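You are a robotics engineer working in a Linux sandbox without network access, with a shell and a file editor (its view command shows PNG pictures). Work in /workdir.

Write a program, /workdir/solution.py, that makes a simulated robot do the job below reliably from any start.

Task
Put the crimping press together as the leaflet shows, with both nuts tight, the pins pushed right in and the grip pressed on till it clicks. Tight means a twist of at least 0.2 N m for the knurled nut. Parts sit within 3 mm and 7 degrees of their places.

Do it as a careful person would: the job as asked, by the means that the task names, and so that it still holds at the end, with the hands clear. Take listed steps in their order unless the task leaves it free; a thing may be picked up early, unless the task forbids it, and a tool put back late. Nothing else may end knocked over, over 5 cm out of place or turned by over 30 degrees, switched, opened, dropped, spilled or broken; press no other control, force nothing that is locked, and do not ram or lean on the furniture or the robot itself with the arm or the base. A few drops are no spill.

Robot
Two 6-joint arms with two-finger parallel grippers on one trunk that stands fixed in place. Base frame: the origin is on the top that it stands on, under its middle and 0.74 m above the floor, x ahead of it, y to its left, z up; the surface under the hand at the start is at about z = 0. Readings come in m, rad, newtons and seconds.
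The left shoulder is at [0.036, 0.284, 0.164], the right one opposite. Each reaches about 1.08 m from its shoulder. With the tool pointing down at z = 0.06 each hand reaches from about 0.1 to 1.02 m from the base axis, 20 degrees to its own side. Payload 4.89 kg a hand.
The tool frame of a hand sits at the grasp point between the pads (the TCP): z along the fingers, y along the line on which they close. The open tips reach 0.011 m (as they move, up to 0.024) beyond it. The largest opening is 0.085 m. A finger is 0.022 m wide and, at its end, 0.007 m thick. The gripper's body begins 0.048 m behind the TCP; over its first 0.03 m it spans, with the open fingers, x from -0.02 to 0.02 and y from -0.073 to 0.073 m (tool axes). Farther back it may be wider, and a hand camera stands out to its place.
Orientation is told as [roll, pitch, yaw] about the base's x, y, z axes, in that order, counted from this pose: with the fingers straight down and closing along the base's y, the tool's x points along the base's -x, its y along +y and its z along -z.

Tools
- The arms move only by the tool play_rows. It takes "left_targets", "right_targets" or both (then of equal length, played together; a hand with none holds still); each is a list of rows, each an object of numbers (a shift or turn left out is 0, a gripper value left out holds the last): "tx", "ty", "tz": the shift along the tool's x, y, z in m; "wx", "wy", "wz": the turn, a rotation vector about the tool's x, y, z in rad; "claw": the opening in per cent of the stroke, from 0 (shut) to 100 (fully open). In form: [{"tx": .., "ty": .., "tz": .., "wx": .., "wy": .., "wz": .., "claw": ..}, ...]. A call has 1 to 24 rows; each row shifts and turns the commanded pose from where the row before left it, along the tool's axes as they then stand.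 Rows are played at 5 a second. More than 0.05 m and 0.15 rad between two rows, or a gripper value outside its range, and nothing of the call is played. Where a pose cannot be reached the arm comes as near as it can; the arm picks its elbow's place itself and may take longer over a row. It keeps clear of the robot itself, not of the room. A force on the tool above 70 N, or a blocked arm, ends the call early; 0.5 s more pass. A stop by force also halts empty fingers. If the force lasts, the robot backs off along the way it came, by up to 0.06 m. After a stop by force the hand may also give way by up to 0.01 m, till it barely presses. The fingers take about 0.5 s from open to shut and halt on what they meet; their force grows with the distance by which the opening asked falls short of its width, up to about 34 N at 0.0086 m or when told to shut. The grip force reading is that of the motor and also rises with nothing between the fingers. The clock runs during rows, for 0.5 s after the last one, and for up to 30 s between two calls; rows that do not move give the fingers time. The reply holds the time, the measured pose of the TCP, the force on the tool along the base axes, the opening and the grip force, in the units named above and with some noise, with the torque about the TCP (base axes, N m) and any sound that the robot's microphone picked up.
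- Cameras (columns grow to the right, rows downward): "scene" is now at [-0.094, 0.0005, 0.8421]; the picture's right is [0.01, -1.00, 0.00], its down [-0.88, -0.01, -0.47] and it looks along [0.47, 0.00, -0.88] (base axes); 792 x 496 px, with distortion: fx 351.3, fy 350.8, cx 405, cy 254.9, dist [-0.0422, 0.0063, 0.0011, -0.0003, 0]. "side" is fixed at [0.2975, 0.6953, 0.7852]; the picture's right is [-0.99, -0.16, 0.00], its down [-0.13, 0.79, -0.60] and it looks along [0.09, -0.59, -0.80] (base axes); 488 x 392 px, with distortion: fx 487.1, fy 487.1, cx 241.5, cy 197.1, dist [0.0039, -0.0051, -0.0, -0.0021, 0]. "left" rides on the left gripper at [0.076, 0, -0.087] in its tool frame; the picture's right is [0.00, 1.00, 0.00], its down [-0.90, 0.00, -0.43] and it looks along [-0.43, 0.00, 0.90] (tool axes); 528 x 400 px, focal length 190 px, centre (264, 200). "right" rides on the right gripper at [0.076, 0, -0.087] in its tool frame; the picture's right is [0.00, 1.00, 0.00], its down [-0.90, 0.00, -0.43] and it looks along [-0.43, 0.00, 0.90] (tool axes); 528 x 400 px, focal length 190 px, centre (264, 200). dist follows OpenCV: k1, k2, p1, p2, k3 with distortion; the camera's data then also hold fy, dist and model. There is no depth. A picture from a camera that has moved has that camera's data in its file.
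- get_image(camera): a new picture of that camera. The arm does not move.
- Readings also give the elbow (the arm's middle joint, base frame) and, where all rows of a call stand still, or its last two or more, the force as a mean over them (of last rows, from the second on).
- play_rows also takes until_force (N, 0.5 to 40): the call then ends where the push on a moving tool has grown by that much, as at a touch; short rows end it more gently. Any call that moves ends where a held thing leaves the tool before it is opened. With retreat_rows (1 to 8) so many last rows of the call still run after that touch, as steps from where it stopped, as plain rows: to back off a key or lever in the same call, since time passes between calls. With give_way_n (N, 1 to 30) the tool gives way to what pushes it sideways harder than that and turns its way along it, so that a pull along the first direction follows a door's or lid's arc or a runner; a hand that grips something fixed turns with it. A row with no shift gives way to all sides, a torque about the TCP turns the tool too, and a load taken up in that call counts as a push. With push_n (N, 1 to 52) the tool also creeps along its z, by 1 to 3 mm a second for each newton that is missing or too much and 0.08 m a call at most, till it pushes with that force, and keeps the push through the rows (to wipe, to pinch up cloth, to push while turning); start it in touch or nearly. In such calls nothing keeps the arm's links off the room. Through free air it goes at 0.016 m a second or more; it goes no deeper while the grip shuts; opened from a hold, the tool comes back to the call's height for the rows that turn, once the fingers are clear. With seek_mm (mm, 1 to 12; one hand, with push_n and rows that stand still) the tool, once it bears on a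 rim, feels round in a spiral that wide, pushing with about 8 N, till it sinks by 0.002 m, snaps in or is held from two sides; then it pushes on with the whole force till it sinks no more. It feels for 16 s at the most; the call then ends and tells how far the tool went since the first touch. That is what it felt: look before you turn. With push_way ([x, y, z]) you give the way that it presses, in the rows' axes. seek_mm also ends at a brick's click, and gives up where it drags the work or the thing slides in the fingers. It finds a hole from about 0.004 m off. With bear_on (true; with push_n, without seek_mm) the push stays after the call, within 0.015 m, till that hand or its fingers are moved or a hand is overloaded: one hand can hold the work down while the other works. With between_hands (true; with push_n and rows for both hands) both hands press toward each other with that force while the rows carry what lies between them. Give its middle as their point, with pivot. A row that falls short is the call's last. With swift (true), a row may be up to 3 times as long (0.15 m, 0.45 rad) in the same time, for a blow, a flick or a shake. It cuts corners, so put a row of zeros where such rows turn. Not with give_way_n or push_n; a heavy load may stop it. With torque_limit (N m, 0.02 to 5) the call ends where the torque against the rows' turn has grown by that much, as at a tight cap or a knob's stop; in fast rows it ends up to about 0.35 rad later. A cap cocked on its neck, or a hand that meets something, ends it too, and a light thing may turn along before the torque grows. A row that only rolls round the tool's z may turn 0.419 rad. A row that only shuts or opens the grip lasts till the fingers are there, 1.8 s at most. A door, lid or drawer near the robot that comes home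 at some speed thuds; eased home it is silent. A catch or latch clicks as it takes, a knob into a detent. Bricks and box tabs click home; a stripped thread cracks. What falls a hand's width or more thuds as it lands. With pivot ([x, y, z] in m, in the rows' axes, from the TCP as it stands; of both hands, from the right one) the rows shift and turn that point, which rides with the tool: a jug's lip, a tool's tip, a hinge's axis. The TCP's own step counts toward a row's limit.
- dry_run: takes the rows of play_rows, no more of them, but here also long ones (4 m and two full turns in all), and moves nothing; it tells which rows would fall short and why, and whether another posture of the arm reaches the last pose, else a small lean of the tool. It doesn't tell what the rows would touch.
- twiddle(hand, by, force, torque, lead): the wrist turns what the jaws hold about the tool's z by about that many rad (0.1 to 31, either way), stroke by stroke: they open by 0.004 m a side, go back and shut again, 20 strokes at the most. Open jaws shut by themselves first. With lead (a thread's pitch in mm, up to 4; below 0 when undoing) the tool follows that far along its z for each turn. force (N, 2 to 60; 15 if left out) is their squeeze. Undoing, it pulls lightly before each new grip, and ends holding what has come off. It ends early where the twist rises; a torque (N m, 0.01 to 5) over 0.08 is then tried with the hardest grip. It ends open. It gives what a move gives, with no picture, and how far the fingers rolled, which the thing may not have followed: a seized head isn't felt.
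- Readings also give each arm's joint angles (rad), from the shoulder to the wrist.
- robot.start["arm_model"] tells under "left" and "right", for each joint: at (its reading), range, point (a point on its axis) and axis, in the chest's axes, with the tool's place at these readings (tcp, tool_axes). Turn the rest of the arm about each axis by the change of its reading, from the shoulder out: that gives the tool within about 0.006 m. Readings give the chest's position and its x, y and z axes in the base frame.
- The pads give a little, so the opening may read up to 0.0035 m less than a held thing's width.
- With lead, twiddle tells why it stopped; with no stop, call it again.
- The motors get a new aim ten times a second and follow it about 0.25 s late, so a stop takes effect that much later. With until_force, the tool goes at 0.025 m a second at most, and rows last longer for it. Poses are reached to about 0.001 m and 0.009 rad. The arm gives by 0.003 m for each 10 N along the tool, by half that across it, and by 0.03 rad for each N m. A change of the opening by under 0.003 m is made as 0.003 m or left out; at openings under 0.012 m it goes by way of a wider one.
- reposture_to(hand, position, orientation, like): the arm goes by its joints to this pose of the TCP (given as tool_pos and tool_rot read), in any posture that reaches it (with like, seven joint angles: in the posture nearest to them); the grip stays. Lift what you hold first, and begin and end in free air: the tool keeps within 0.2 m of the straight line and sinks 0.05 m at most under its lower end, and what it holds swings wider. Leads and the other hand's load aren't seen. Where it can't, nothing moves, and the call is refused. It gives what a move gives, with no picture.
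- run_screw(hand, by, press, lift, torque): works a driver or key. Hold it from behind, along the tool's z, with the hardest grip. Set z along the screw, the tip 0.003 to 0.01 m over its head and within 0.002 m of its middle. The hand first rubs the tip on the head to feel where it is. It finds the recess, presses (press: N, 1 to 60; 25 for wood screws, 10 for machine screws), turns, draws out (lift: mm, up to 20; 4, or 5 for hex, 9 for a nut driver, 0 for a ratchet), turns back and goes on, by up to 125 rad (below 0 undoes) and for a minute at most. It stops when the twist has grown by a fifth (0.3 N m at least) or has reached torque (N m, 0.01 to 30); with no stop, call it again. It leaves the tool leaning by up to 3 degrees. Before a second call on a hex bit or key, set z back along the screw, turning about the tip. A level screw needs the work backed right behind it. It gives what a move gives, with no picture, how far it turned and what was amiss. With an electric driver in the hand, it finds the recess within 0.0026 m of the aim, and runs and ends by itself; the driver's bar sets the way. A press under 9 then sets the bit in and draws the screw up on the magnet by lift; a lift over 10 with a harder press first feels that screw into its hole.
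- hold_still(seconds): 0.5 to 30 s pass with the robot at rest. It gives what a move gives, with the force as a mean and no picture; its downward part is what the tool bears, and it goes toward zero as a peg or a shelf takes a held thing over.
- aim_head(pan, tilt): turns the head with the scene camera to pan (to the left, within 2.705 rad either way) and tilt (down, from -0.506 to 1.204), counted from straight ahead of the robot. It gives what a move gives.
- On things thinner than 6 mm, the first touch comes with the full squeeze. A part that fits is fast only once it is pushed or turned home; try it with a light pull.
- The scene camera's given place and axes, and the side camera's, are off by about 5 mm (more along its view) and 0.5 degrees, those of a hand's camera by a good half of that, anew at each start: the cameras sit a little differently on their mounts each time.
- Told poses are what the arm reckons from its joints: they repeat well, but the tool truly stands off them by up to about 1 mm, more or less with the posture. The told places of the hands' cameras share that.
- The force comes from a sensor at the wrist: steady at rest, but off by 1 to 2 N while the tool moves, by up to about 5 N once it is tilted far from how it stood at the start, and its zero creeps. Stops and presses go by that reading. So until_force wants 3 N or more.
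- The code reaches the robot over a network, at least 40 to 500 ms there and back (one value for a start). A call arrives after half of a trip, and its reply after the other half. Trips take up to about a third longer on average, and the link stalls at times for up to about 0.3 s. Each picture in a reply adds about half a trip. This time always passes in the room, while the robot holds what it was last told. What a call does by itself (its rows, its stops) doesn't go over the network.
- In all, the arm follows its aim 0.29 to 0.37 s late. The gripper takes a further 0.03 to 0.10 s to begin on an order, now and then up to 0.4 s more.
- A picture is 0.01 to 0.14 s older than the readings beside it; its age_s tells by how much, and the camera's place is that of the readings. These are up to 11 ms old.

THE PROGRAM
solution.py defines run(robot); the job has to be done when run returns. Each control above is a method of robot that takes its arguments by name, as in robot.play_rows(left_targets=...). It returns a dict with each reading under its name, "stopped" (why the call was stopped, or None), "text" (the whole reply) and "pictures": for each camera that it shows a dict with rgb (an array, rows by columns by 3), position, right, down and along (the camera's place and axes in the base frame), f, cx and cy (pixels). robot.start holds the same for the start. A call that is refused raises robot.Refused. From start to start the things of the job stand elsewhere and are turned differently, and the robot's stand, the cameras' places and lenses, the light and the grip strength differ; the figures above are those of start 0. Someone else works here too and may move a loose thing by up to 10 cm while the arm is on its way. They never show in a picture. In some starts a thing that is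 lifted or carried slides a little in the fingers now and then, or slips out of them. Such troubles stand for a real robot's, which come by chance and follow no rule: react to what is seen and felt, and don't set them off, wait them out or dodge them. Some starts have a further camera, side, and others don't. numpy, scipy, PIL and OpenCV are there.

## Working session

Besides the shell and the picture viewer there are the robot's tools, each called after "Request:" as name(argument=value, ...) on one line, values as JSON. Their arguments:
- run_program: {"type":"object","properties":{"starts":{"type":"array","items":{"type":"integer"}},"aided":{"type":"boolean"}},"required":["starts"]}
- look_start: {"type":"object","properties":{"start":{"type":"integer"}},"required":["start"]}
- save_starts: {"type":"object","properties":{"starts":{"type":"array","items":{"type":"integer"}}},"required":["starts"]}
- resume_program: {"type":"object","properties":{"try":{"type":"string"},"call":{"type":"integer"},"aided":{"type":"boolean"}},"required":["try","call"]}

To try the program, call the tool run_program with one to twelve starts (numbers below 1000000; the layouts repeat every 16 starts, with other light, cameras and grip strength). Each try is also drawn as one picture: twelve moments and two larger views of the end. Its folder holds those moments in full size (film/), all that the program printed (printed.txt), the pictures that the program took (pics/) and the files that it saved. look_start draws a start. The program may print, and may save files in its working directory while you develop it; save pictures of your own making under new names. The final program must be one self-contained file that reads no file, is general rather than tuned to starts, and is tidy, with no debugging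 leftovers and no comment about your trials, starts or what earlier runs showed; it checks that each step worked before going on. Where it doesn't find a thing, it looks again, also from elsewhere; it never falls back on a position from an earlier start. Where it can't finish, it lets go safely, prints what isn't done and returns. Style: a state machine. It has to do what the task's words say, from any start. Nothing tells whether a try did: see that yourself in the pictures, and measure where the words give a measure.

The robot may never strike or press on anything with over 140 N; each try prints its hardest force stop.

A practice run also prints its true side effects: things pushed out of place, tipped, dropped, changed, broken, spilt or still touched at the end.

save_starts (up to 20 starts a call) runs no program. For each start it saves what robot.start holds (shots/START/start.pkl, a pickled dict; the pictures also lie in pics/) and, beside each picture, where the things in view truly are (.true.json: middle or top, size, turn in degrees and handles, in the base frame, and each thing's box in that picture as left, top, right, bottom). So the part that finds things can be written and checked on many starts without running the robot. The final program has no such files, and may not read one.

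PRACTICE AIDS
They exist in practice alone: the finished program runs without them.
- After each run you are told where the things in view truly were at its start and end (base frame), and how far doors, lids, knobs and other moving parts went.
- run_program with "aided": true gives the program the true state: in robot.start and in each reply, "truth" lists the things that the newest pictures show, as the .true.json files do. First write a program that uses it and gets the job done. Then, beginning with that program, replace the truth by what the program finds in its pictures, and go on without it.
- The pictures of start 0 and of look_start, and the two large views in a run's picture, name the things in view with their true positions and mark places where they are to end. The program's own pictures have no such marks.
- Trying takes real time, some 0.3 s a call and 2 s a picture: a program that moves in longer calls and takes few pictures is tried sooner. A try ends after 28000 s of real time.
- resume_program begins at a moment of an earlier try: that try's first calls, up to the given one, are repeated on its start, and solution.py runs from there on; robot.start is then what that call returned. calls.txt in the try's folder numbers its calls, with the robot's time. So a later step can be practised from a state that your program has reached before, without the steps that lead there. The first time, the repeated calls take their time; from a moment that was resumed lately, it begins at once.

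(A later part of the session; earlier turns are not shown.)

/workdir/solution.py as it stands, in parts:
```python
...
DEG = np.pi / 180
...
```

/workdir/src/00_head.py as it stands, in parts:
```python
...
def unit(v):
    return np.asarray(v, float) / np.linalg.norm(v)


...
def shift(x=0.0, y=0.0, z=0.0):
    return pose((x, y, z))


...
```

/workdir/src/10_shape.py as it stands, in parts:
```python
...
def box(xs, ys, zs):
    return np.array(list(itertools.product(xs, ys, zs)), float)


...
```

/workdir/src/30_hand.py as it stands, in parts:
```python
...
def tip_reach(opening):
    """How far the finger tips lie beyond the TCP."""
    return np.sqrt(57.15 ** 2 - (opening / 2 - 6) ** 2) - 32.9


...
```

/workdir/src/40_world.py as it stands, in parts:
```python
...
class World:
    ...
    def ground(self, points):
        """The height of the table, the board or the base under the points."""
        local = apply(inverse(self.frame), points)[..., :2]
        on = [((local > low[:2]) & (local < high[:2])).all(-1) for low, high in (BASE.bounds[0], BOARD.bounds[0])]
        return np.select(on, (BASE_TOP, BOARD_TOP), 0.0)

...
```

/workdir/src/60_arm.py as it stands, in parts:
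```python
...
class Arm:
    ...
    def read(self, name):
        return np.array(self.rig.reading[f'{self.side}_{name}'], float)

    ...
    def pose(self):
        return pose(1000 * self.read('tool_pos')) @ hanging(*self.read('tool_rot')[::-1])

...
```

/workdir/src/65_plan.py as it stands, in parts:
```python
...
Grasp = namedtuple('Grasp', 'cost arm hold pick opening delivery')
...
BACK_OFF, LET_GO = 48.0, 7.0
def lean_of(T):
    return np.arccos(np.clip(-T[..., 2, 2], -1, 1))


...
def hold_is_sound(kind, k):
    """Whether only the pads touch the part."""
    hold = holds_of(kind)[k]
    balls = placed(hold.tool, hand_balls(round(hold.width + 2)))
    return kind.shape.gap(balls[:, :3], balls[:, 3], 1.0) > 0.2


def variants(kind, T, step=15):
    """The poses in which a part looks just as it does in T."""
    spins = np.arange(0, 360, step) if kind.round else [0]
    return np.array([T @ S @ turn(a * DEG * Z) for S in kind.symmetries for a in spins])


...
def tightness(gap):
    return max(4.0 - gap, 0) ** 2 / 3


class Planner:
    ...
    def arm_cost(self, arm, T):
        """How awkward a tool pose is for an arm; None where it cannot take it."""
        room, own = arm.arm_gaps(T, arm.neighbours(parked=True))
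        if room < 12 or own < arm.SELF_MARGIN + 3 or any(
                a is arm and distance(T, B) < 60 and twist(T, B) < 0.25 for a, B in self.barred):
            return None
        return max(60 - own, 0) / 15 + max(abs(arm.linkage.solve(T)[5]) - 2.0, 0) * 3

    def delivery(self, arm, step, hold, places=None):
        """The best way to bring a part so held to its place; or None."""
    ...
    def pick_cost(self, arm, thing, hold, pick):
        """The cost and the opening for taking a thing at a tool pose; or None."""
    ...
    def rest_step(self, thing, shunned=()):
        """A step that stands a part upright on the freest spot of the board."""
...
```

```bash
cd /workdir && cat src/55_find.py src/60_arm.py
```

```text
# ---------------------------------------------------------------- finding the kit and its parts

CELL = 3.0
PLAN = np.stack(np.mgrid[-60:750:CELL, -660:660:CELL, :1], -1)[:, :, 0]


def bar_peaks(plan, length, width, yaws, count):
    """The places where a bar of that size fits a plan view best: (share of it filled, pose) pairs."""
    half = int(np.hypot(length, width) / 2 / CELL) + 5
    around = CELL * np.stack(np.mgrid[-half:half + 1, -half:half + 1, :1], -1)[:, :, 0]
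    scores = []
    for yaw in yaws:
        x, y, _ = np.moveaxis(apply(turn(-yaw * Z), around), 2, 0)
        outside = np.maximum(abs(x) - length / 2, abs(y) - width / 2)
        inner, rim = outside < 0, (outside > 4) & (outside < 14)
        scores.append(cv2.filter2D(np.float32(plan), -1, inner / inner.sum() - 0.7 * rim / rim.sum(),
                                   borderType=cv2.BORDER_CONSTANT))
    best, peaks = np.max(scores, 0), []
    for _ in range(count):
        i, j = np.unravel_index(best.argmax(), best.shape)
        peaks.append((best[i, j], pose(PLAN[i, j]) @ turn(yaws[np.argmax([s[i, j] for s in scores])] * Z)))
        cv2.circle(best, (int(j), int(i)), int(max(18, length / 3) / CELL), -1, -1)
    return peaks


def find_base(shot):
    """The press frame, to about a centimetre, from the green of the base in the head camera's picture; or None."""
    local = (PLAN + BASE_TOP * Z - 1000 * shot['position']) @ np.stack([shot['right'], shot['down'], shot['along']], 1)
    lens = np.array([[shot['f'], 0, shot['cx']], [0, shot.get('fy', shot['f']), shot['cy']], [0, 0, 1]])
    pixels = cv2.projectPoints(local.reshape(-1, 3), np.zeros(3), np.zeros(3), lens, shot.get('dist'))[0]
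    green = sample(colour_cues(shot['rgb'])['green'], pixels.reshape(*PLAN.shape[:2], 2)) * (local[..., 2] > 0)
    share, T = bar_peaks(green, 104, 200, np.arange(-60, 61, 2) * DEG, 1)[0]
    return T @ shift(x=10) if share > 0.4 else None


def calibrate(frame, pictures):
    """Fit the press frame and the cameras' mounts to the base, the board and each hand's own finger pads."""
    mounts, pads = list({id(p.mount): p.mount for p in pictures}.values()), []
    for mount in mounts:
        own = [p for p in pictures if p.mount is mount]
        fingers, shifts = Shape([pad(own[0].opening, s) for s in SIDES]), lattice(1.5, 9, 9, 12)
        pads += [Sighting(p, fingers, Estimate(np.eye(4)), None, p.tool) for p in own]
        offset = shifts[sum(s.support(shifts, every=4) for s in pads[-len(own):]).argmax()]
        mount.change(np.r_[-offset @ mount.about[:3, :3], 0, 0, 0])
    guesses, shifts = [frame @ turn(yaw * DEG * Z) for yaw in (-2, 0, 2)], lattice(2.5, 26, 26, 0)
    scores = np.array([sum(Sighting(p, BASE, Estimate(T)).support(shifts, every=7) for p in pictures) for T in guesses])
    k, j = np.unravel_index(scores.argmax(), scores.shape)
    base = Estimate(pose(shifts[j]) @ guesses[k], (10, 10, 0.3, 1e-3, 1e-3, 0.1))
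    sightings = [Sighting(p, BASE, base) for p in pictures]
    board = [Sighting(p, BOARD, base, [(BASE, base.pose)], weight=0.3) for p in pictures]
    adjust(sightings + board + pads, [base] + mounts, (5, 4, 3, 2, 2))
    return base.pose if agreement(sightings)[1] > 0.1 else None


Guess = namedtuple('Guess', 'evidence share kind pose')
FLAT, FREE = (5, 5, 0.4, 0.004, 0.004, 0.3), (5, 5, 4, 0.25, 0.25, 0.3)


def strongest(guesses):
    return max(guesses, key=lambda guess: guess.evidence)


def overlap(a, b):
    """Whether two parts, or guesses of them, take the same room."""
    inner = a.kind.shape.middle + 0.75 * (a.kind.shape.skin[::3] - a.kind.shape.middle)
    return b.kind.shape.gap(apply(inverse(b.pose) @ a.pose, inner), np.zeros(len(inner)), 1.0) < 0


def is_within(spot, guess):
    return np.linalg.norm((apply(guess.pose, guess.kind.shape.skin) - spot)[:, :2], axis=1).min() < 7


class Finder:
    """Finds parts in a set of pictures."""

    def __init__(self, world, pictures):
        self.world, self.pictures = world, pictures
        for picture in pictures:
            picture.wood = [(BOARD, world.frame)]

    def views_of(self, centre, skip, count=4):
        """The nearest pictures that show a place, each with the bodies that may stand in the way."""
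        bodies = self.world.bodies([TABLE, BOARD, *skip])
        around, views = centre + lattice(8, 8, 8, 0), []
        for p in sorted(self.pictures, key=lambda p: np.linalg.norm(p.pose[:3, 3] - centre)):
            if len(views) < count and p.shows(around, bodies).mean() > 0.5:
                views.append(p)
        return views, bodies

    def spots(self, kind, count):
        """Where the pictures agree on something of that kind's colour and size that is not yet accounted for."""
        low, high = kind.shape.corners.min(0), kind.shape.corners.max(0)
        length = (high - low).max()
        ground = self.world.ground(PLAN)
        heights = (8, 25, 46) if kind is PUNCH else (12,)
        votes, weights = np.zeros((2, len(heights)) + ground.shape)
        for p in self.pictures:
            known = p.cover(p.bodies + self.world.bodies([TABLE, BOARD, BASE]) + [(POSTS, self.world.frame)])
            open_ = 1 - np.float32(cv2.dilate(known, np.ones((5, 5), np.uint8)))
            cue = p.cues[kind.colour] * (1 - p.cover([(BASE, self.world.frame)]) if kind.colour in ('green', 'steel') else 1)
            for k, height in enumerate(heights):
                local = apply(inverse(p.pose), PLAN + (ground + height)[..., None] * Z)
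                pixels = p.project(local)
                weight = sample(open_, pixels) * (250 / np.linalg.norm(local, axis=2)) ** 3
                votes[k] += weight * sample(np.float32(cue), pixels)
                weights[k] += weight
        plans = votes / (weights + 0.12) * self.world.is_open(PLAN)
        if length > 100:
            return [T for share, T in bar_peaks(plans[0], length, 30 if kind.colour != 'steel' else 14,
                                                np.arange(0, 180, 3) * DEG, 2) if share > 0.1]
        return [T for share, T in bar_peaks(np.mean(plans, 0) + np.max(plans, 0), 22, 22, [0], count) if share > 0.2]

    def rest_poses(self, kind, spot, usual):
        """The usual, or the other, ways in which a part may lie over a spot: (pose, spread) pairs."""
        shape, centre = kind.shape, spot[:3, 3]
        outward, gap = self.world.board_edge(centre)
        found = []
        for k, (down, period) in enumerate(kind.downs):
            level = swing(down, -Z)
            if shape.radius > 60:
                long_axis = heading(level[:3, :3] @ Y)
                yaws = heading(spot[:3, 0]) - long_axis + np.add.outer(np.arange(0, period, np.pi), [-0.04, 0, 0.04]).ravel()
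            else:
                yaws = np.arange(0, period, 18 * DEG) if period else [0.0]
            leans = (0, 18, 36) if gap < 18 and k == 0 and shape.radius < 30 else (0,)
            for yaw, lean in itertools.product(yaws, [lean for lean in leans if usual == (k + lean == 0)]):
                T = pose(centre) @ turn(cross(Z, outward) * lean * DEG) @ turn(yaw * Z) @ level @ pose(-shape.middle)
                if lean or gap > 18:
                    found.append((self.world.dropped(shape, T), FREE if lean else FLAT))
                else:
                    found += [(shift(z=z - apply(T, shape.corners)[:, 2].min()) @ T, FLAT) for z in (0, BOARD_TOP)]
        return found

    def refine(self, kind, T, spread, views, bodies):
        estimate = Estimate(T, spread, pose(apply(T, kind.shape.middle)))
        sightings = [Sighting(p, kind.shape, estimate, bodies) for p in views]
        adjust(sightings, [estimate], (3, 2) if spread is FLAT else (5, 3, 3, 2))
        evidence, share = agreement(sightings, kind.colour)
        trust = (1 - 0.1 * (spread is FREE)) * (1 - 0.1 * np.clip(abs(self.world.gap_to_rest(kind, estimate.pose)) - 1.5, 0, 6))
        return Guess(evidence * trust, share * trust, kind, estimate.pose)

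    def identify(self, kind, guesses, views, span, tries=3):
        """The best pose for a kind among guesses that lie close together."""
        shifts, ranked = lattice(max(2, span / 6), span, span, 0), []
        for T, spread in guesses:
            support = sum(Sighting(p, kind.shape, Estimate(T), None).support(shifts, kind.colour, 3) for p in views[0][:3])
            ranked.append((-support.max(), len(ranked), pose(shifts[support.argmax()]) @ T, spread))
        return strongest(self.refine(kind, T, spread, *views) for _, _, T, spread in sorted(ranked)[:tries])

    def examine(self, kinds, spot, skip=()):
        """For each kind, its best pose at a spot.  Other ways to lie are tried where the usual one fits badly."""
        centre = spot[:3, 3] * (1, 1, 0)
        views = self.views_of(centre + (self.world.ground(centre) + 14) * Z, skip)
        if not views[0]:
            return []
        found = {}
        for usual in (True, False):
            for kind in kinds:
                guess = self.identify(kind, self.rest_poses(kind, spot, usual), views, kind.leeway, 2 if usual else 4)
                found[kind] = strongest([guess, found.get(kind, guess)])
            best = strongest(found.values())
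            found[best.kind] = strongest([best, self.refine(best.kind, best.pose, FREE, *views)])
            if best.share > 0.55 and found[best.kind] is best:
                break
        return list(found.values())

    def search(self, kinds):
        """Add the parts of these kinds that the world lacks and that the pictures show."""
        world = self.world
        self.log = []
        for kind in [k for k in kinds if k.home is not None and world.lacks(k)]:
            home = world.frame @ kind.home
            views = self.views_of(apply(home, kind.shape.middle) + 10 * Z, [HOLDERS])[0], world.bodies([TABLE, BOARD])
            guess = self.refine(kind, home, FLAT, *views)
            self.log.append(guess)
            if guess.share > kind.sure:
                world.things.append(Thing(kind, guess.pose))
        for group in SEARCH_ORDER:
            wanted = [k for k in group if k in kinds and world.lacks(k)]
            if not wanted:
                continue
            places = []
            for spot in self.spots(wanted[0], sum(map(world.lacks, wanted)) + (6 if PUNCH in wanted else 2)):
                if not any(is_within(spot[:3, 3], g) for place in places for g in place if g.share > 0.45):
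                    places.append(self.examine(wanted, spot))
                    self.log += places[-1]
                if sum(strongest(place).share > 0.45 for place in places if place) >= sum(map(world.lacks, wanted)):
                    break
            self.assign(wanted, [place for place in places if place])

    def assign(self, kinds, places):
        """Give each lacking part the place that makes the best whole."""
        world, apart = self.world, []
        for place in sorted(places, key=lambda place: -strongest(place).evidence):
            if not any(overlap(strongest(place), strongest(other)) for other in apart):
                apart.append(place)
        slots = [k for k, kind in enumerate(kinds) for _ in range(world.lacks(kind))]
        worth = np.array([[max(place[k].share, 0) * (place[k].evidence / max(strongest(place).evidence, 1)) for k in slots]
                          for place in apart]).reshape(-1, len(slots))
        for i, j in zip(*linear_sum_assignment(worth, maximize=True)):
            guess = apart[i][slots[j]]
            if guess.share > guess.kind.sure and not any(overlap(guess, thing) for thing in world.things):
                world.things.append(Thing(guess.kind, guess.pose))


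# ---------------------------------------------------------------- arms

class Rig:
    """The robot, with its newest readings."""

    def __init__(self, robot):
        self.robot, self.reading = robot, robot.start
        self.world = None
        self.arms = [Arm(self, side) for side in ('left', 'right')]
        self.arms[0].other, self.arms[1].other = self.arms[::-1]

    def call(self, name, **arguments):
        try:
            reply = getattr(self.robot, name)(**arguments)
        except self.robot.Refused as refusal:
            raise Trouble(f'{name} was refused: {refusal}')
        if 'left_tool_pos' in reply:
            self.reading = reply
        return reply


class Arm:
    """One arm with its hand and camera."""

    SELF_MARGIN = 10.0

    def __init__(self, rig, side):
        self.rig, self.side, self.other = rig, side, None
        self.linkage = Linkage(rig.reading['arm_model'][side], 1000 * np.array(rig.reading['chest position']))
        self.aim = self.pose
        self.parking = pose(self.linkage.foot * (1, 0.95, 0) + (400, 0, 340)) @ hanging()
        self.mount = Estimate(CAMERA, (3, 3, 3, 0.006, 0.006, 0.006))
        self.held, self.held_at = None, None

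    def read(self, name):
        return np.array(self.rig.reading[f'{self.side}_{name}'], float)

    @property
    def pose(self):
        return pose(1000 * self.read('tool_pos')) @ hanging(*self.read('tool_rot')[::-1])

    @property
    def opening(self):
        return 1000 * float(self.read('opening'))

    # ------------------------------------------------------------ playing rows

    def rows(self, poses):
        steps = [inverse(A) @ B for A, B in zip([self.aim] + poses, poses)]
        return [dict(zip(('tx', 'ty', 'tz', 'wx', 'wy', 'wz'), np.r_[S[:3, 3] / 1000, turn_of(S)].round(6).tolist()))
                for S in steps]

    def play(self, poses, opening=None, **options):
        """One call of rows through the poses; gives the reply."""
        rows = self.rows(poses)
        if opening is not None:
            rows[0]['claw'] = float(np.clip(100 * opening / STROKE, 0, 100))
        reply = self.rig.call('play_rows', **{f'{self.side}_targets': rows}, **options)
        self.aim = self.pose if reply['stopped'] else poses[-1]
        return reply

    def follow(self, poses, opening=None, rest=0):
        """Go through the poses in free air."""
        poses = poses + poses[-1:] * rest
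        for k in range(0, len(poses), 24):
            stopped = self.play(poses[k:k + 24], None if k else opening)['stopped']
            if stopped or distance(self.pose, self.aim) > 5 or twist(self.pose, self.aim) > 0.04:
                self.settle()
                raise Trouble(f'the {self.side} hand did not get through: {stopped or "out of reach"}')

    def settle(self):
        self.play([self.aim])
        self.aim = self.pose

    def move(self, goal, step=46.0, **more):
        self.follow(line(self.aim, goal, step), **more)

    def can_reach(self, poses):
        keep = np.unique(np.linspace(0, len(poses) - 1, 24).round().astype(int))
        reply = self.rig.call('dry_run', **{f'{self.side}_targets': self.rows([poses[k] for k in keep])})
        return 'fall short' not in reply['text']

    # ------------------------------------------------------------ keeping clear

    def body(self, T=None):
        """Balls that fill the arm's root, its forearm, and its wrist and hand; None if T is out of reach."""
        posture = self.linkage.solve(self.pose if T is None else T, strict=T is not None)
        T = self.pose if T is None else T
        if posture is None:
            return None
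        root, fore, wrist = self.linkage.links(T, posture)
        return root, fore, np.vstack([wrist, placed(T, ROUGH_HAND)])

    def parked_balls(self):
        return np.vstack(self.body(self.parking))

    def neighbours(self, parked=False):
        """Balls that fill the head's pole and the other arm."""
        return np.vstack([POLE_BALLS, *([self.other.parked_balls] if parked else self.other.body() or ())])

    def arm_gaps(self, T, neighbours):
        """Clearance of the arm from the room, and of arm and hand from the robot itself."""
        body = self.body(T)
        if body is None:
            return -99.0, -99.0
        root, fore, end = body
        own = min(gap_between(end, root), gap_between(np.vstack([fore, end]), neighbours),
                  gap_between(end[-len(ROUGH_HAND):], fore))
        return self.rig.world.gap(np.vstack([fore, end[:-len(ROUGH_HAND)]])), own

    def hand_gap(self, T, opening, skip=(), least=30.0):
        balls = hand_balls(round(opening))
        if self.held:
            skin = apply(self.held_at, self.held.shape.skin[::2])
            balls = np.vstack([balls, np.c_[skin, np.zeros(len(skin))]])
        return self.rig.world.gap(placed(T, balls), skip, least)

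    def is_clear(self, start, poses, opening, margin, ends):
        """Whether a way keeps its margin; near each of the ends, (pose, gap), it may keep less."""
        neighbours = self.neighbours()

        def spare(T):
            need = min([margin] + [gap - 0.7 + 0.1 * max(distance(T, end) - 30, 0) for end, gap in ends])
            return self.hand_gap(T, opening, least=margin + 45) - need

        for A, B in zip([start] + poses, poses):
            room, own = self.arm_gaps(B, neighbours)
            left = spare(B)
            if left < 0 or room < 10 or own < self.SELF_MARGIN:
                return False
            if left < distance(A, B) + 130 * twist(A, B) and min(map(spare, line(A, B, max(left, 10)))) < 0:
                return False
        return True

    def route(self, start, goal, opening, margin=14.0):
        """The lowest clear way from start to goal, with a pause at each corner, or None."""
        ends = [(T, self.hand_gap(T, opening)) for T in (start, goal)]
        low = min(start[2, 3], goal[2, 3])
        ways = [[shift(z=max(height - T[2, 3], 0)) @ T for T in (start, goal)] for height in np.arange(low, 420, 35)]
        for height, out in itertools.product((260, 360), (380, 500)):
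            backs = [T @ shift(z=-50) for T in (start, goal)]
            bearing = unit((start[:3, 3] + goal[:3, 3] - 2 * self.linkage.foot) * (1, 1, 0))
            hub = pose(self.linkage.foot + out * bearing + height * Z) @ hanging(heading(bearing))
            ways += [[hub], [backs[0], hub, backs[1]]]
        for corners in ways:
            stops, poses = [start] + corners + [goal], []
            for A, B in zip(stops, stops[1:]):
                if distance(A, B) + 100 * twist(A, B) < 0.01:
                    continue
                leg = line(A, B) if twist(A, B) < 0.2 and distance(A, B) < 250 else self.linkage.sweep(A, B)
                if leg is None or not self.is_clear(A, leg, opening, margin, ends):
                    break
                poses += poses[-1:] + leg
            else:
                return poses or [goal]
        return None

    def travel(self, goal, opening=None, rest=0):
        """Go to a pose by a clear way, and set the opening of an empty hand on the way."""
        poses = self.route(self.aim, goal, max(self.opening, opening or 0))
        if poses is None:
            raise Trouble(f'no clear way for the {self.side} hand')
        self.follow(poses, opening, rest)

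    def park(self):
        if distance(self.aim, self.parking) + 100 * twist(self.aim, self.parking) > 20:
            self.travel(self.parking)
```

```bash
cd /workdir && cat src/65_plan.py dev/lib.py dev/e5.py dev/build.sh tmp/t8.py
```

```text
# ---------------------------------------------------------------- choosing grasps and views

Hold = namedtuple('Hold', 'cost tool width')
Grasp = namedtuple('Grasp', 'cost arm hold pick opening delivery')
Delivery = namedtuple('Delivery', 'cost place short')
Delivery.__doc__ = "The part's pose in its place, and how far short of it the hand has to let go."
BACK_OFF, LET_GO = 48.0, 7.0


def lean_of(T):
    return np.arccos(np.clip(-T[..., 2, 2], -1, 1))


@functools.lru_cache(None)
def holds_of(kind):
    """Tool poses in the part's frame; those of a round part count for any turn about its axis."""
    holds = []
    for site in kind.sites:
        first = -Z if abs(site.closing[2]) < 0.1 else unit(cross(site.closing, Y))
        for closing in [site.closing] + [-site.closing] * (not kind.round):
            level = pose(site.centre, np.column_stack([cross(closing, first), closing, first]))
            for pitch, (k, depth), offset in itertools.product(np.arange(-170, 181, 10), enumerate(site.depths), (0, 5.5, -5.5)):
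                tool = level @ turn(pitch * DEG * Y) @ shift(offset, 0, depth - tip_reach(site.width))
                holds.append(Hold(site.cost + 0.6 * k + 0.25 * abs(offset), tool, site.width))
    return holds


@functools.lru_cache(None)
def hold_is_sound(kind, k):
    """Whether only the pads touch the part."""
    hold = holds_of(kind)[k]
    balls = placed(hold.tool, hand_balls(round(hold.width + 2)))
    return kind.shape.gap(balls[:, :3], balls[:, 3], 1.0) > 0.2


def variants(kind, T, step=15):
    """The poses in which a part looks just as it does in T."""
    spins = np.arange(0, 360, step) if kind.round else [0]
    return np.array([T @ S @ turn(a * DEG * Z) for S in kind.symmetries for a in spins])


def as_it_stands(kind, T):
    """The look-alike of T that is most upright."""
    return max((T @ S for S in kind.symmetries), key=lambda T: T[2, 2])


def tightness(gap):
    return max(4.0 - gap, 0) ** 2 / 3


class Planner:
    """Chooses the arm, the hold and the poses that take a part to a place."""

    def __init__(self, rig):
        self.rig, self.world = rig, rig.world
        self.barred = []

    def arm_cost(self, arm, T):
        """How awkward a tool pose is for an arm; None where it cannot take it."""
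        room, own = arm.arm_gaps(T, arm.neighbours(parked=True))
        if room < 12 or own < arm.SELF_MARGIN + 3 or any(
                a is arm and distance(T, B) < 60 and twist(T, B) < 0.25 for a, B in self.barred):
            return None
        return max(60 - own, 0) / 15 + max(abs(arm.linkage.solve(T)[5]) - 2.0, 0) * 3

    def delivery(self, arm, step, hold, places=None):
        """The best way to bring a part so held to its place; or None."""
        world, best = self.world, None
        way = world.frame[:3, :3] @ step.way
        places = variants(step.kind, world.frame @ step.place) if places is None else places
        tools = places @ hold.tool
        costs = 4 * lean_of(tools) ** 2 + 1.2 * (1 + tools[:, :3, 0] @ world.frame[:3, 0]) + 2 * np.maximum(-tools[:, 2, 0], 0)
        for k in np.argsort(costs):
            if best and costs[k] >= best.cost:
                break
            ends = [pose(-back * way) @ tools[k] for back in (0, step.run + 10)]
            awkward = [self.arm_cost(arm, T) for T in ends] if lean_of(tools[k]) <= step.lean + 0.01 else [None]
            if None in awkward:
                continue
            gap, short = 9.0, None
            for back in np.r_[np.arange(step.run + 10, step.drop, -8), np.arange(step.drop, 0, -2), 0]:
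                here = world.gap(placed(pose(-back * way) @ tools[k], hand_balls(round(hold.width + LET_GO))), least=5.0)
                if here < (0.8 if back <= 0 or back > step.drop else 2.0):
                    break
                gap, short = min(gap, here), back
            if short is not None and short <= step.drop:
                cost = costs[k] + max(awkward) + short / 20 + tightness(gap) / 3
                if not best or cost < best.cost:
                    best = Delivery(cost, places[k], short)
        return best

    def pick_cost(self, arm, thing, hold, pick):
        """The cost and the opening for taking a thing at a tool pose; or None."""
        awkward = [self.arm_cost(arm, T) for T in (pick, pick @ shift(z=-BACK_OFF), shift(z=35) @ pick)]
        if None in awkward:
            return None
        options = []
        for spare in (11, 6):
            balls, gap = hand_balls(round(hold.width + spare)), 4.0
            for back in (0, 7, 15, 25, BACK_OFF):
                near = placed(pick @ shift(z=-back), balls)
                gap = min(self.world.gap(near, [thing], gap),
                          thing.shape.gap(apply(inverse(thing.pose), near[:, :3]), near[:, 3], gap) + 1.0)
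                if gap < 1.2:
                    break
            else:
                options.append((max(awkward) + tightness(gap) + (11 - spare) / 5, hold.width + spare))
                if gap > 3:
                    break
        return min(options, default=None)

    def grasp(self, thing, step, only=None, limit=22.0):
        """The cheapest grasp of a thing that serves a step; or None."""
        kind = thing.kind
        holds, poses = holds_of(kind), variants(kind, thing.pose)
        tools = np.array([hold.tool for hold in holds])
        picks = poses[:, None] @ tools
        final = lean_of(variants(kind, self.world.frame @ step.place)[:, None] @ tools).min(0)
        rough = np.array([hold.cost for hold in holds]) + 6 * lean_of(picks) ** 2 + 2 * np.maximum(-picks[..., 2, 0], 0)
        rough[(lean_of(picks) > 62 * DEG) | (final > step.lean + 0.01)] = np.inf
        arms = [only] if only else self.rig.arms
        rough = np.array([rough + 0.6 * (1 + picks[..., :3, 0] @ unit((thing.centre - arm.linkage.foot) * (1, 1, 0) + 300 * X))
                          + np.linalg.norm(thing.centre - arm.linkage.foot) / 200
                          + (only is not None) * np.arccos(np.clip(((picks[..., :3, :3] * arm.aim[:3, :3]).sum((2, 3)) - 1) / 2, -1, 1))
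                          for arm in arms])
        floor, best, deliveries = rough + 4 * final ** 2, None, {}
        for a, v, k in zip(*np.unravel_index(np.argsort(floor, None), floor.shape)):
            if floor[a, v, k] > (best.cost - 0.5 if best else limit):
                break
            if not hold_is_sound(kind, k) or deliveries.get((a, k), True) is None:
                continue
            taking = self.pick_cost(arms[a], thing, holds[k], picks[v, k])
            if taking and (a, k) not in deliveries:
                deliveries[a, k] = self.delivery(arms[a], step, holds[k])
            if taking and deliveries[a, k]:
                cost = rough[a, v, k] + taking[0] + deliveries[a, k].cost
                if not best or cost < best.cost:
                    best = Grasp(cost, arms[a], holds[k], picks[v, k], taking[1], deliveries[a, k])
        return best

    def rest_step(self, thing, shunned=()):
        """A step that stands a part upright on the freest spot of the board."""
        kind, world = thing.kind, self.world
        spots = [shift(x, y, BOARD_TOP) for x in range(-70, 101, 20) for y in range(-330, 331, 20)]

        def merit(spot):
            room = world.gap(np.array([[*(world.frame @ spot)[:3, 3] + 20 * Z, 0.0]]), [thing, BOARD, TABLE], 150.0)
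            return (min(room - kind.shape.radius, 60) - abs(spot[0, 3] - 20) / 10 - np.linalg.norm((world.frame @ spot)[:3, 3] - thing.centre) / 30
                    - 40 * any(distance(spot, S) < 70 for S in shunned))

        spot = max(spots, key=merit) @ swing(kind.rest, -Z)
        return Step(kind, shift(z=BOARD_TOP - apply(spot, kind.shape.corners)[:, 2].min()) @ spot, 15, lean=60 * DEG)

    def views(self, arm, centre, earlier=(), near=None, ranges=(160, 200, 260), skip=()):
        """Tool poses from which the camera sees a place well and from another side than the earlier eyes, best first."""
        near, options = arm.aim if near is None else near, []
        for yaw, slant, reach in itertools.product(np.arange(0, 360, 20) * DEG, np.array([8, 25, 42, 55]) * DEG, ranges):
            sight = np.sin(slant) * np.array([np.cos(yaw), np.sin(yaw), 0]) - np.cos(slant) * Z
            T = pose(centre - reach * sight) @ hanging(yaw, 20 * DEG - slant) @ pose(-CAMERA[:3, 3])
            alike = sum(max(40 * DEG - angle(sight, centre - eye), 0) for eye in earlier)
            options.append((twist(T, near) + 9 * alike + reach / 60 + 2 * abs(slant - 36 * DEG), T))
        around, bodies = centre + lattice(9, 9, 9, 0), self.world.bodies([TABLE, BOARD, *skip])
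        for _, T in sorted(options, key=lambda option: option[0]):
            awkward = self.arm_cost(arm, T)
            if (awkward is not None and awkward < 3 and arm.hand_gap(T, arm.opening) > 14
                    and in_sight(around, (T @ CAMERA)[:3, 3], bodies).mean() > 0.85):
                yield T
import glob,pickle,sys,os,time,json
for _f in sorted(glob.glob('/workdir/src/*.py')): exec(compile(open(_f).read(),_f,'exec'))
sys.path.insert(0,'/workdir/tmp')
from vw import tile
def start(s): return pickle.load(open(f'/workdir/shots/{s}/start.pkl','rb'))
def survey(s):
    d=pickle.load(open(glob.glob(f'/workdir/runs/00[56]_start{s}/survey.pkl')[0],'rb'))
    mounts={k:Estimate(CAMERA,(3,3,3,.006,.006,.006)) for k in('left','right')}
    pics=[Picture(v['shot'],v['tool'],mounts[v['side']],v['opening']) for v in d['views']]
    for p,v in zip(pics,d['views']): p.name=v['side']+v['name']; p.shot=v['shot']; p.read=v['tool']
    return d['frame'],pics,mounts
def truth(s):
    seen={}
    for f in glob.glob(f'/workdir/shots/{s}/pics/*.true.json'):
        for t in json.load(open(f))['things']: seen[(t['name'],tuple(t['centre']))]=t
    return [(n,np.array(c)*1000,t) for (n,c),t in sorted(seen.items())]
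def show(p,centre,k=4,w=200,h=200,items=(),label='',img=None):
    c=p.pixels(np.array([centre],float))[0]
    M=np.array([[-k,0,k*c[0]+w/2],[0,-k,k*c[1]+h/2]])
    im=cv2.warpAffine(np.ascontiguousarray(p.rgb[:,:,::-1] if img is None else img),M,(w,h),flags=cv2.INTER_CUBIC); im=(255*(im/255.)**0.8).astype(np.uint8)
    for shape,T in items:
        u=Sighting(p,shape,Estimate(T),None).edges()[1]
        for a in u@M[:,:2].T+M[:,2]:
            if abs(a).max()<5000: cv2.circle(im,tuple(np.round(a*4).astype(int)),3,(255,0,255),-1,cv2.LINE_AA,2)
    cv2.putText(im,label,(3,12),0,0.42,(0,0,255),1)
    return im
np.set_printoptions(precision=2,suppress=True,linewidth=200)
def calibrated(s):
    F,pics,m=survey(s); f=f'/workdir/tmp/cal{s}.pkl'
    if not os.path.exists(f): G=calibrate(F,pics); pickle.dump((G,{k:v.pose for k,v in m.items()}),open(f,'wb'))
    G,mm=pickle.load(open(f,'rb'))
    for k in m: m[k].pose=mm[k]
    return G,pics
def bestviews(pics,c,n,bodies=()):
    ok=[p for p in pics if p.shows(np.array([c],float),bodies)[0]]
    return sorted(ok,key=lambda p:np.linalg.norm(p.pose[:3,3]-c))[:n]
def closeup(name,side,s=2,d='runs/003_start2'):
    shot=pickle.load(open(f'/workdir/{d}/v_{name}.pkl','rb'))
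    G,mm=pickle.load(open(f'/workdir/tmp/cal{s}.pkl','rb'))
    axes=Rotation.from_matrix(np.stack([shot['right'],shot['down'],shot['along']],1)).as_matrix()
    tool=pose(1000*shot['position'],axes)@inverse(CAMERA)@shift(-0.28,0.48,0)
    p=Picture(shot,tool,Estimate(mm[side]),85); p.wood=[(BOARD,G)]; p.name=name; return p
def found(s):
    K={k.name:k for k in KINDS}
    return [Thing(K[n],T) for n,T in pickle.load(open(f'/workdir/tmp/found{s}.pkl','rb'))[0]]
class FakeRobot:
    Refused=RuntimeError
    def __init__(s,i): s.start=start(i)
FEET=[np.array(v,float) for v in([60,420,0],[60,-420,0],[-15,0,0])]

import pickle,time
def run(robot):
    t0=time.time()
    rig=Rig(robot); F=find_base_in_scene(robot.start['pictures']['scene']); rig.world=World(F)
    out=[]
    def snap(arm,name):
        r=rig.call('get_image',camera=arm.side); arm.aim=arm.pose
        out.append(dict(name=name,side=arm.side,shot=r['pictures'][arm.side],tool=arm.pose,opening=arm.opening))
    for arm,s in zip(rig.arms,SIDES):
        arm.other.park()
        for x,y,z,w,p in [(80,290,290,0,0),(-20,290,290,0,20),(-20,90,290,0,20),(80,90,290,0,0),(-10,70,270,-90,0),(-90,0,220,0,-10)]:
            G=F@shift(x,s*y,z)@hanging(s*w*DEG,p*DEG)@pose(-CAMERA_AT)
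            try:
                arm.travel(G,rest=2); snap(arm,f'{x}_{y}')
            except Trouble as e: print(arm.side,x,y,e)
    pickle.dump(dict(frame=F,views=out),open('survey.pkl','wb'))
    print('clock',rig.reading['clock'],'real',time.time()-t0)
#!/bin/bash
# build.sh [extra dev file]: concatenate src (and an experiment that overrides run) into solution.py
cd /workdir
cat src/*.py $1 > solution.py
python3 -c "import ast;ast.parse(open('solution.py').read())" && wc -l solution.py
exec(open('dev/lib.py').read())
for s in map(int,sys.argv[1:]):
    G=pickle.load(open(f'tmp/cal{s}.pkl','rb'))[0]; rig=Rig(FakeRobot(s)); w=rig.world=World(G,FEET); w.things=found(s); P=Planner(rig)
    print('start',s)
    for st in LEAFLET:
        t=time.time(); loose=[t for t in w.things if t.kind is st.kind and not t.fitted]
        if not loose: continue
        th=loose[0]; g=P.grasp(th,st); tag=''
        if not g: g=P.grasp(th,P.rest_step(th)); tag='REGRASP'
        if not g: print('  ',st.kind.name,'NONE',th.centre,round(time.time()-t,1))
        else:
            end=g.delivery.place@g.hold.tool
            if len(sys.argv)<4 or g.cost>8 or tag: print(f"   {st.kind.name:15s} {tag} {g.arm.side[0]} cost {g.cost:.1f} hold {g.hold.cost:.1f} w{g.hold.width:.0f}+{g.opening-g.hold.width:.0f} pick lean {lean_of(g.pick)/DEG:.0f} yaw {heading(-g.pick[:3,0])/DEG:.0f} | end lean {lean_of(end)/DEG:.0f} yaw {heading(-end[:3,0])/DEG:.0f} short {g.delivery.short} dc {g.delivery.cost:.1f} t {time.time()-t:.1f} at {th.centre.round()}",flush=True)
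        th.pose=G@st.place; th.fitted=True
```

View /workdir/start0/pics/000_scene.png

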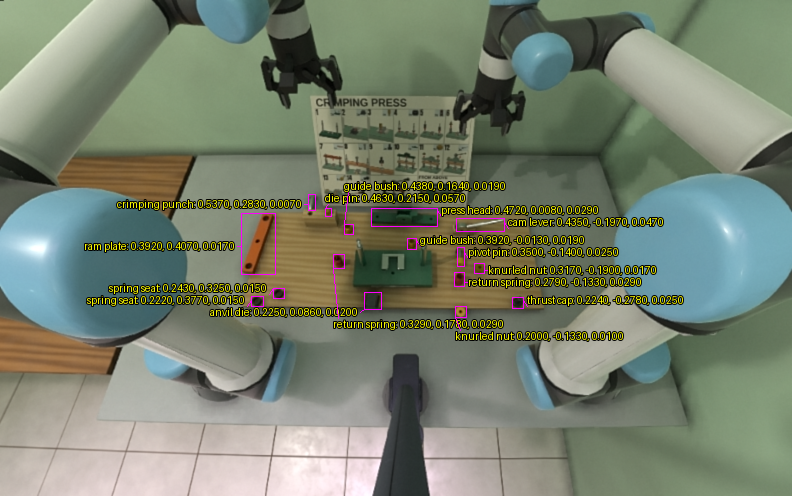

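```bash
cd /workdir && ls runs/ | head -50; ls runs/005_start5 runs/005_start5/pics | head -40; cat runs/005_start5/printed.txt | head -30; ls tmp | head -100; python3 -c "
import json,glob
f=sorted(glob.glob('shots/5/pics/*.true.json'))
print(f)
d=json.load(open(f[0])); print(d.keys())
for t in d['things']: print(t)
"
```

```text
002_start0
003_start2
004_start2
005_start0
005_start1
005_start3
005_start4
006_start10
006_start11
006_start12
006_start13
006_start14
006_start15
006_start2
006_start5
006_start6
006_start7
006_start8
006_start9
P1.pkl
P2.pkl
P3.pkl
a.png
b.png
c.png
cal0.pkl
cal1.pkl
cal10.pkl
cal11.pkl
cal12.pkl
cal13.pkl
cal14.pkl
cal15.pkl
cal2.pkl
cal3.pkl
cal4.pkl
cal5.pkl
cal6.pkl
cal7.pkl
cal8.pkl
cal9.pkl
cam.py
col.pkl
found0.pkl
found1.pkl
found10.pkl
found11.pkl
found12.pkl
found13.pkl
found14.pkl
found15.pkl
found2.pkl
found3.pkl
found4.pkl
found5.pkl
found6.pkl
found7.pkl
found8.pkl
found9.pkl
leaf0.png
leaf1.png
leaf2.png
leaf3.png
leaf4.png
leaf5.png
leaf6.png
leaf7.png
leaf8.png
leaf9.png
m0.png
m1.png
m2.png
m3.png
mont.py
o1.txt
o2.txt
p5.sh
s1.py
s2.py
t.py
t1.py
t2.py
t3.py
t4.py
t5.py
t6.py
t7.py
t8.py
truth.py
vw.py
['shots/5/pics/000_left.true.json', 'shots/5/pics/000_right.true.json', 'shots/5/pics/000_scene.true.json', 'shots/5/pics/000_side.true.json']
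dict_keys(['time_s', 'things'])
{'name': 'anvil die', 'centre': [0.275, 0.205, 0.02], 'size': [0.036, 0.036, 0.022], 'yaw': -179.0, 'tilt': 0, 'foot_top_z': [0.009, 0.031], 'box': [180, 33, 206, 59]}
{'name': 'die pin', 'centre': [0.463, 0.215, 0.057], 'size': [0.014, 0.014, 0.032], 'yaw': -90.0, 'tilt': 0, 'foot_top_z': [0.041, 0.073], 'box': [202, 151, 211, 160]}
{'name': 'spring seat', 'centre': [0.211, 0.008, 0.015], 'size': [0.024, 0.024, 0.012], 'yaw': 168.0, 'tilt': 0, 'foot_top_z': [0.009, 0.021], 'box': [62, 0, 81, 10]}
{'name': 'return spring', 'centre': [0.235, 0.055, 0.029], 'size': [0.022, 0.021, 0.04], 'yaw': 1.0, 'tilt': 0, 'foot_top_z': [0.009, 0.049], 'box': [81, 0, 113, 26]}
{'name': 'guide bush', 'centre': [0.491, 0.168, 0.019], 'size': [0.026, 0.026, 0.02], 'yaw': 37.0, 'tilt': 0, 'foot_top_z': [0.009, 0.029], 'box': [188, 157, 200, 168]}
{'name': 'spring seat', 'centre': [0.423, 0.3, 0.015], 'size': [0.024, 0.024, 0.012], 'yaw': 160.0, 'tilt': 0, 'foot_top_z': [0.009, 0.021], 'box': [244, 125, 255, 138]}
{'name': 'return spring', 'centre': [0.228, 0.135, 0.029], 'size': [0.022, 0.021, 0.04], 'yaw': 123.0, 'tilt': 0, 'foot_top_z': [0.009, 0.049], 'box': [131, 0, 157, 21]}
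{'name': 'guide bush', 'centre': [0.389, 0.18, 0.019], 'size': [0.026, 0.026, 0.02], 'yaw': 42.0, 'tilt': 0, 'foot_top_z': [0.009, 0.029], 'box': [185, 108, 199, 121]}
{'name': 'ram plate', 'centre': [0.3, 0.403, 0.017], 'size': [0.184, 0.03, 0.016], 'yaw': -49.0, 'tilt': 0, 'foot_top_z': [0.009, 0.025], 'box': [260, 9, 352, 105]}
{'name': 'crimping punch', 'centre': [0.199, 0.251, 0.025], 'size': [0.018, 0.018, 0.05], 'yaw': 69.0, 'tilt': 0, 'foot_top_z': [0.0, 0.05]}
{'name': 'thrust cap', 'centre': [0.27, -0.272, 0.025], 'size': [0.026, 0.026, 0.031], 'yaw': 25.0, 'tilt': 0, 'foot_top_z': [0.009, 0.04]}
{'name': 'press head', 'centre': [0.45, 0.035, 0.029], 'size': [0.184, 0.031, 0.04], 'yaw': -90.0, 'tilt': 0, 'foot_top_z': [0.009, 0.049], 'box': [84, 137, 175, 155]}
{'name': 'cam lever', 'centre': [0.435, -0.196, 0.047], 'size': [0.032, 0.014, 0.131], 'yaw': -90.0, 'tilt': 70, 'foot_top_z': [0.01, 0.084], 'box': [0, 135, 45, 144]}
{'name': 'pivot pin', 'centre': [0.35, -0.14, 0.025], 'size': [0.018, 0.018, 0.052], 'yaw': -90.0, 'tilt': 91, 'foot_top_z': [0.015, 0.034], 'box': [8, 77, 32, 108]}
{'name': 'knurled nut', 'centre': [0.309, -0.097, 0.017], 'size': [0.026, 0.026, 0.015], 'yaw': 107.0, 'tilt': 0, 'foot_top_z': [0.009, 0.024], 'box': [26, 60, 46, 77]}
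{'name': 'knurled nut', 'centre': [0.245, -0.17, 0.017], 'size': [0.026, 0.026, 0.015], 'yaw': 145.0, 'tilt': 0, 'foot_top_z': [0.009, 0.024]}ls: cannot access 'runs/005_start5': No such file or directory
ls: cannot access 'runs/005_start5/pics': No such file or directory
cat: runs/005_start5/printed.txt: No such file or directory
```

```bash
cd /workdir && python3 - <<'EOF'
import re
p='src/65_plan.py'; s=open(p).read()
s=s.replace("BACK_OFF, LET_GO = 48.0, 7.0","BACK_OFF, LET_GO = 58.0, 7.0")
s=s.replace("ends = [pose(-back * way) @ tools[k] for back in (0, step.run + 10)]","ends = [pose(-back * way) @ tools[k] for back in (step.drop, step.run + 10)]")
s=s.replace("costs = 4 * lean_of(tools) ** 2 + 1.2","costs = lean_cost(tools) + 1.2").replace(" + 2 * np.maximum(-tools[:, 2, 0], 0)\n","\n")
s=s.replace('''@functools.lru_cache(None)
def holds_of(kind):''','''def lean_cost(T):
    """Upright is best; a lean that lowers the camera is worst."""
    return 2 * lean_of(T) + 3 * lean_of(T) ** 2 + 2 * np.maximum(-T[..., 2, 0], 0)


@functools.lru_cache(None)
def holds_of(kind):''')
old=s[s.index("    def grasp(self"):s.index("    def rest_step(")]
new='''    def candidates(self, thing, step, arms):
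        """Ways to take a thing, (least cost, cost of the pick's pose, arm, number of the hold, tool pose), best first."""
        kind, world = thing.kind, self.world
        holds = holds_of(kind)
        tools = np.array([hold.tool for hold in holds])
        picks = variants(kind, thing.pose)[:, None] @ tools
        finals = variants(kind, world.frame @ step.place)[:, None] @ tools
        tips = np.array([box((-11, 11), np.array([-10, 10]) + hold.width / 2 * np.array([-1, 1]), [tip_reach(hold.width)])
                         for hold in holds])
        tips = tips @ picks[..., :3, :3].swapaxes(2, 3) + picks[..., None, :3, 3]
        possible = ((lean_of(picks) < 62 * DEG) & (lean_of(finals).min(0) < step.lean + 0.01)
                    & ((tips[..., 2] - world.ground(tips)).min(2) > 1.2))
        costs = []
        for arm in arms:
            away = (thing.centre - arm.linkage.foot) * (1, 1, 0)
            cost = (np.array([hold.cost for hold in holds]) + 1.3 * lean_cost(picks) + np.linalg.norm(away) / 200
                    + 0.6 * (1 + picks[..., :3, 0] @ unit(away + 300 * X)))
            if len(arms) == 1:
                cost = cost + 1.5 * np.linalg.norm(picks[..., :3, :3] - arm.aim[:3, :3], axis=(2, 3))
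            costs.append(np.where(possible, cost, np.inf))
        floor = np.array(costs) + lean_cost(finals).min(0)
        for a, v, k in zip(*np.unravel_index(np.argsort(floor, None)[:np.isfinite(floor).sum()], floor.shape)):
            if hold_is_sound(kind, k):
                yield floor[a, v, k], costs[a][v, k], arms[a], k, picks[v, k]

    def grasp(self, thing, step, arms=None):
        """The cheapest grasp of a thing that serves a step; or None."""
        best, deliveries, blocked, patience = None, {}, set(), 60
        for floor, cost, arm, k, pick in self.candidates(thing, step, arms or self.rig.arms):
            if floor > (best.cost - 0.2 if best else 24) or not patience:
                break
            hold, bearing = holds_of(thing.kind)[k], (arm, *np.r_[pick[:3, :3].ravel() * 20, pick[:3, 3] / 15].round())
            if bearing in blocked or deliveries.get((arm, k), True) is None:
                continue
            awkward = [self.arm_cost(arm, T) for T in (pick, pick @ shift(z=-BACK_OFF), shift(z=35) @ pick)]
            if None in awkward:
                blocked.add(bearing)
                continue
            patience -= best is not None
            taking = self.pick_cost(thing, hold, pick)
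            if not taking or best and floor + max(awkward) + taking[0] > best.cost:
                continue
            if (arm, k) not in deliveries:
                deliveries[arm, k] = self.delivery(arm, step, hold)
            if deliveries[arm, k]:
                cost += max(awkward) + taking[0] + deliveries[arm, k].cost
                if not best or cost < best.cost:
                    best = Grasp(cost, arm, hold, pick, taking[1], deliveries[arm, k])
        return best

'''
s=s.replace(old,new)
s=s.replace('''    def pick_cost(self, arm, thing, hold, pick):
        """The cost and the opening for taking a thing at a tool pose; or None."""
        awkward = [self.arm_cost(arm, T) for T in (pick, pick @ shift(z=-BACK_OFF), shift(z=35) @ pick)]
        if None in awkward:
            return None
''','''    def pick_cost(self, thing, hold, pick):
        """The cost and the opening for taking a thing at a tool pose; or None."""
''').replace("options.append((max(awkward) + tightness(gap)","options.append((tightness(gap)")
open(p,'w').write(s)
EOF
OMP_NUM_THREADS=1 timeout 500 python3 tmp/t8.py 5 2
```

```text
start 5
   anvil die        l cost 2.2 hold 0.0 w24+11 pick lean 0 yaw -89 | end lean 0 yaw -0 short 0.0 dc 0.3 t 0.3 at [275. 203.  20.]
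   die pin          l cost 3.9 hold 1.4 w14+11 pick lean 0 yaw -16 | end lean 0 yaw -0 short 0.0 dc 0.2 t 2.0 at [463. 215.  56.]
   spring seat      l cost 5.3 hold 0.0 w24+11 pick lean 0 yaw -44 | end lean 0 yaw -0 short 54.0 dc 2.8 t 17.2 at [211.   8.  15.]
   spring seat      l cost 4.9 hold 0.0 w24+11 pick lean 0 yaw -15 | end lean 0 yaw -0 short 54.0 dc 2.8 t 8.4 at [424. 300.  15.]
   return spring    l cost 2.8 hold 0.0 w21+11 pick lean 0 yaw -28 | end lean 0 yaw -0 short 17.0 dc 1.1 t 5.1 at [228. 135.  28.]
   return spring    l cost 3.1 hold 0.0 w21+11 pick lean 0 yaw -41 | end lean 0 yaw -0 short 17.0 dc 1.1 t 9.0 at [235.  55.  28.]
   guide bush       l cost 2.1 hold 0.0 w19+11 pick lean 0 yaw -26 | end lean 0 yaw -0 short 0.0 dc 0.0 t 0.2 at [389. 180.  18.]
   guide bush       l cost 2.5 hold 0.0 w19+11 pick lean 0 yaw -16 | end lean 0 yaw -0 short 0.0 dc 0.0 t 0.1 at [492. 168.  19.]
   ram plate        l cost 4.2 hold 0.6 w30+11 pick lean 10 yaw -49 | end lean 10 yaw -90 short 0.0 dc 1.6 t 4.2 at [300. 403.  17.]
   crimping punch   l cost 2.5 hold 0.0 w18+11 pick lean 10 yaw -63 | end lean 10 yaw -0 short 4 dc 0.7 t 2.5 at [199. 251.  25.]
   thrust cap       r cost 2.0 hold 0.0 w12+11 pick lean 0 yaw 14 | end lean 0 yaw -0 short 0.0 dc 0.0 t 0.4 at [ 271. -272.   24.]
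   press head       l cost 4.3 hold 0.0 w31+11 pick lean 0 yaw -90 | end lean 0 yaw -90 short 0.0 dc 1.2 t 0.7 at [450.  35.  28.]
   knurled nut      r cost 1.6 hold 0.0 w25+11 pick lean 0 yaw 34 | end lean 0 yaw -0 short 0.0 dc 0.0 t 0.1 at [ 245. -170.   17.]
   knurled nut      r cost 4.3 hold 1.4 w25+11 pick lean 0 yaw -58 | end lean 0 yaw -0 short 0.0 dc 0.0 t 2.8 at [309. -97.  17.]
   cam lever        r cost 3.8 hold 0.0 w9+11 pick lean 0 yaw 91 | end lean 0 yaw 90 short 0.0 dc 1.2 t 0.6 at [ 436. -197.   45.]
   pivot pin        r cost 3.6 hold 1.4 w18+11 pick lean 0 yaw -1 | end lean 0 yaw -0 short 0.0 dc 0.1 t 3.0 at [ 351. -140.   25.]
   grip             r cost 4.7 hold 0.6 w17+11 pick lean 8 yaw 46 | end lean 10 yaw 90 short 0.0 dc 1.6 t 0.7 at [ 387. -230.   21.]
start 2
   anvil die        l cost 2.5 hold 0.0 w24+11 pick lean 0 yaw 11 | end lean 0 yaw -0 short 0.0 dc 0.3 t 0.2 at [423. 214.  20.]
   die pin          l cost 4.2 hold 1.4 w14+11 pick lean 0 yaw -29 | end lean 0 yaw -0 short 0.0 dc 0.2 t 2.2 at [463. 115.  57.]
   spring seat      l cost 6.5 hold 0.6 w24+11 pick lean 14 yaw 21 | end lean 30 yaw -0 short 4.0 dc 2.4 t 10.1 at [203.  81.  11.]
   spring seat      l cost 4.8 hold 0.6 w24+11 pick lean 0 yaw -29 | end lean 0 yaw -0 short 52.0 dc 2.7 t 7.1 at [242. 179.  15.]
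   return spring    l cost 3.0 hold 0.0 w21+11 pick lean 0 yaw -22 | end lean 0 yaw -0 short 17.0 dc 1.1 t 3.6 at [336. 145.  28.]
   return spring    r cost 2.7 hold 0.0 w21+11 pick lean 0 yaw 25 | end lean 0 yaw -0 short 17.0 dc 1.1 t 6.3 at [ 308. -201.   29.]
   guide bush       l cost 2.6 hold 0.0 w19+11 pick lean 0 yaw -28 | end lean 0 yaw -0 short 0.0 dc 0.0 t 0.1 at [404.  35.  19.]
   guide bush       r cost 2.4 hold 0.0 w19+11 pick lean 0 yaw 14 | end lean 0 yaw -0 short 0.0 dc 0.0 t 0.3 at [389. -74.  18.]
   ram plate        l cost 3.2 hold 0.0 w30+11 pick lean 0 yaw -81 | end lean 0 yaw -90 short 0.0 dc 1.2 t 2.7 at [340. 292.  17.]
   crimping punch   l cost 3.3 hold 0.0 w18+11 pick lean 0 yaw -12 | end lean 0 yaw -0 short 0 dc 0.8 t 1.7 at [512. 228.  25.]
   thrust cap       r cost 8.9 hold 0.6 w12+11 pick lean 30 yaw 73 | end lean 30 yaw -0 short 0.0 dc 2.0 t 4.0 at [ 144. -327.   16.]
   press head       r cost 4.2 hold 0.0 w31+11 pick lean 0 yaw 90 | end lean 0 yaw 90 short 0.0 dc 1.2 t 0.4 at [450. -65.  29.]
   knurled nut      r cost 2.0 hold 0.0 w25+11 pick lean 0 yaw 14 | end lean 0 yaw -0 short 0.0 dc 0.0 t 0.5 at [ 283. -276.   17.]
   knurled nut      r cost 1.8 hold 0.0 w25+11 pick lean 0 yaw 27 | end lean 0 yaw -0 short 0.0 dc 0.0 t 0.1 at [ 230. -104.   17.]
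   cam lever        r cost 3.7 hold 0.0 w9+11 pick lean 0 yaw 91 | end lean 0 yaw 90 short 0.0 dc 1.2 t 0.4 at [ 435. -296.   46.]
   pivot pin        r cost 3.2 hold 1.4 w18+11 pick lean 0 yaw -1 | end lean 0 yaw -0 short 0.0 dc 0.1 t 2.8 at [ 350. -240.   25.]
   grip             r cost 10.1 hold 1.0 w26+11 pick lean 30 yaw 16 | end lean 41 yaw 73 short 0.0 dc 5.2 t 2.0 at [ 334. -330.   31.]
```

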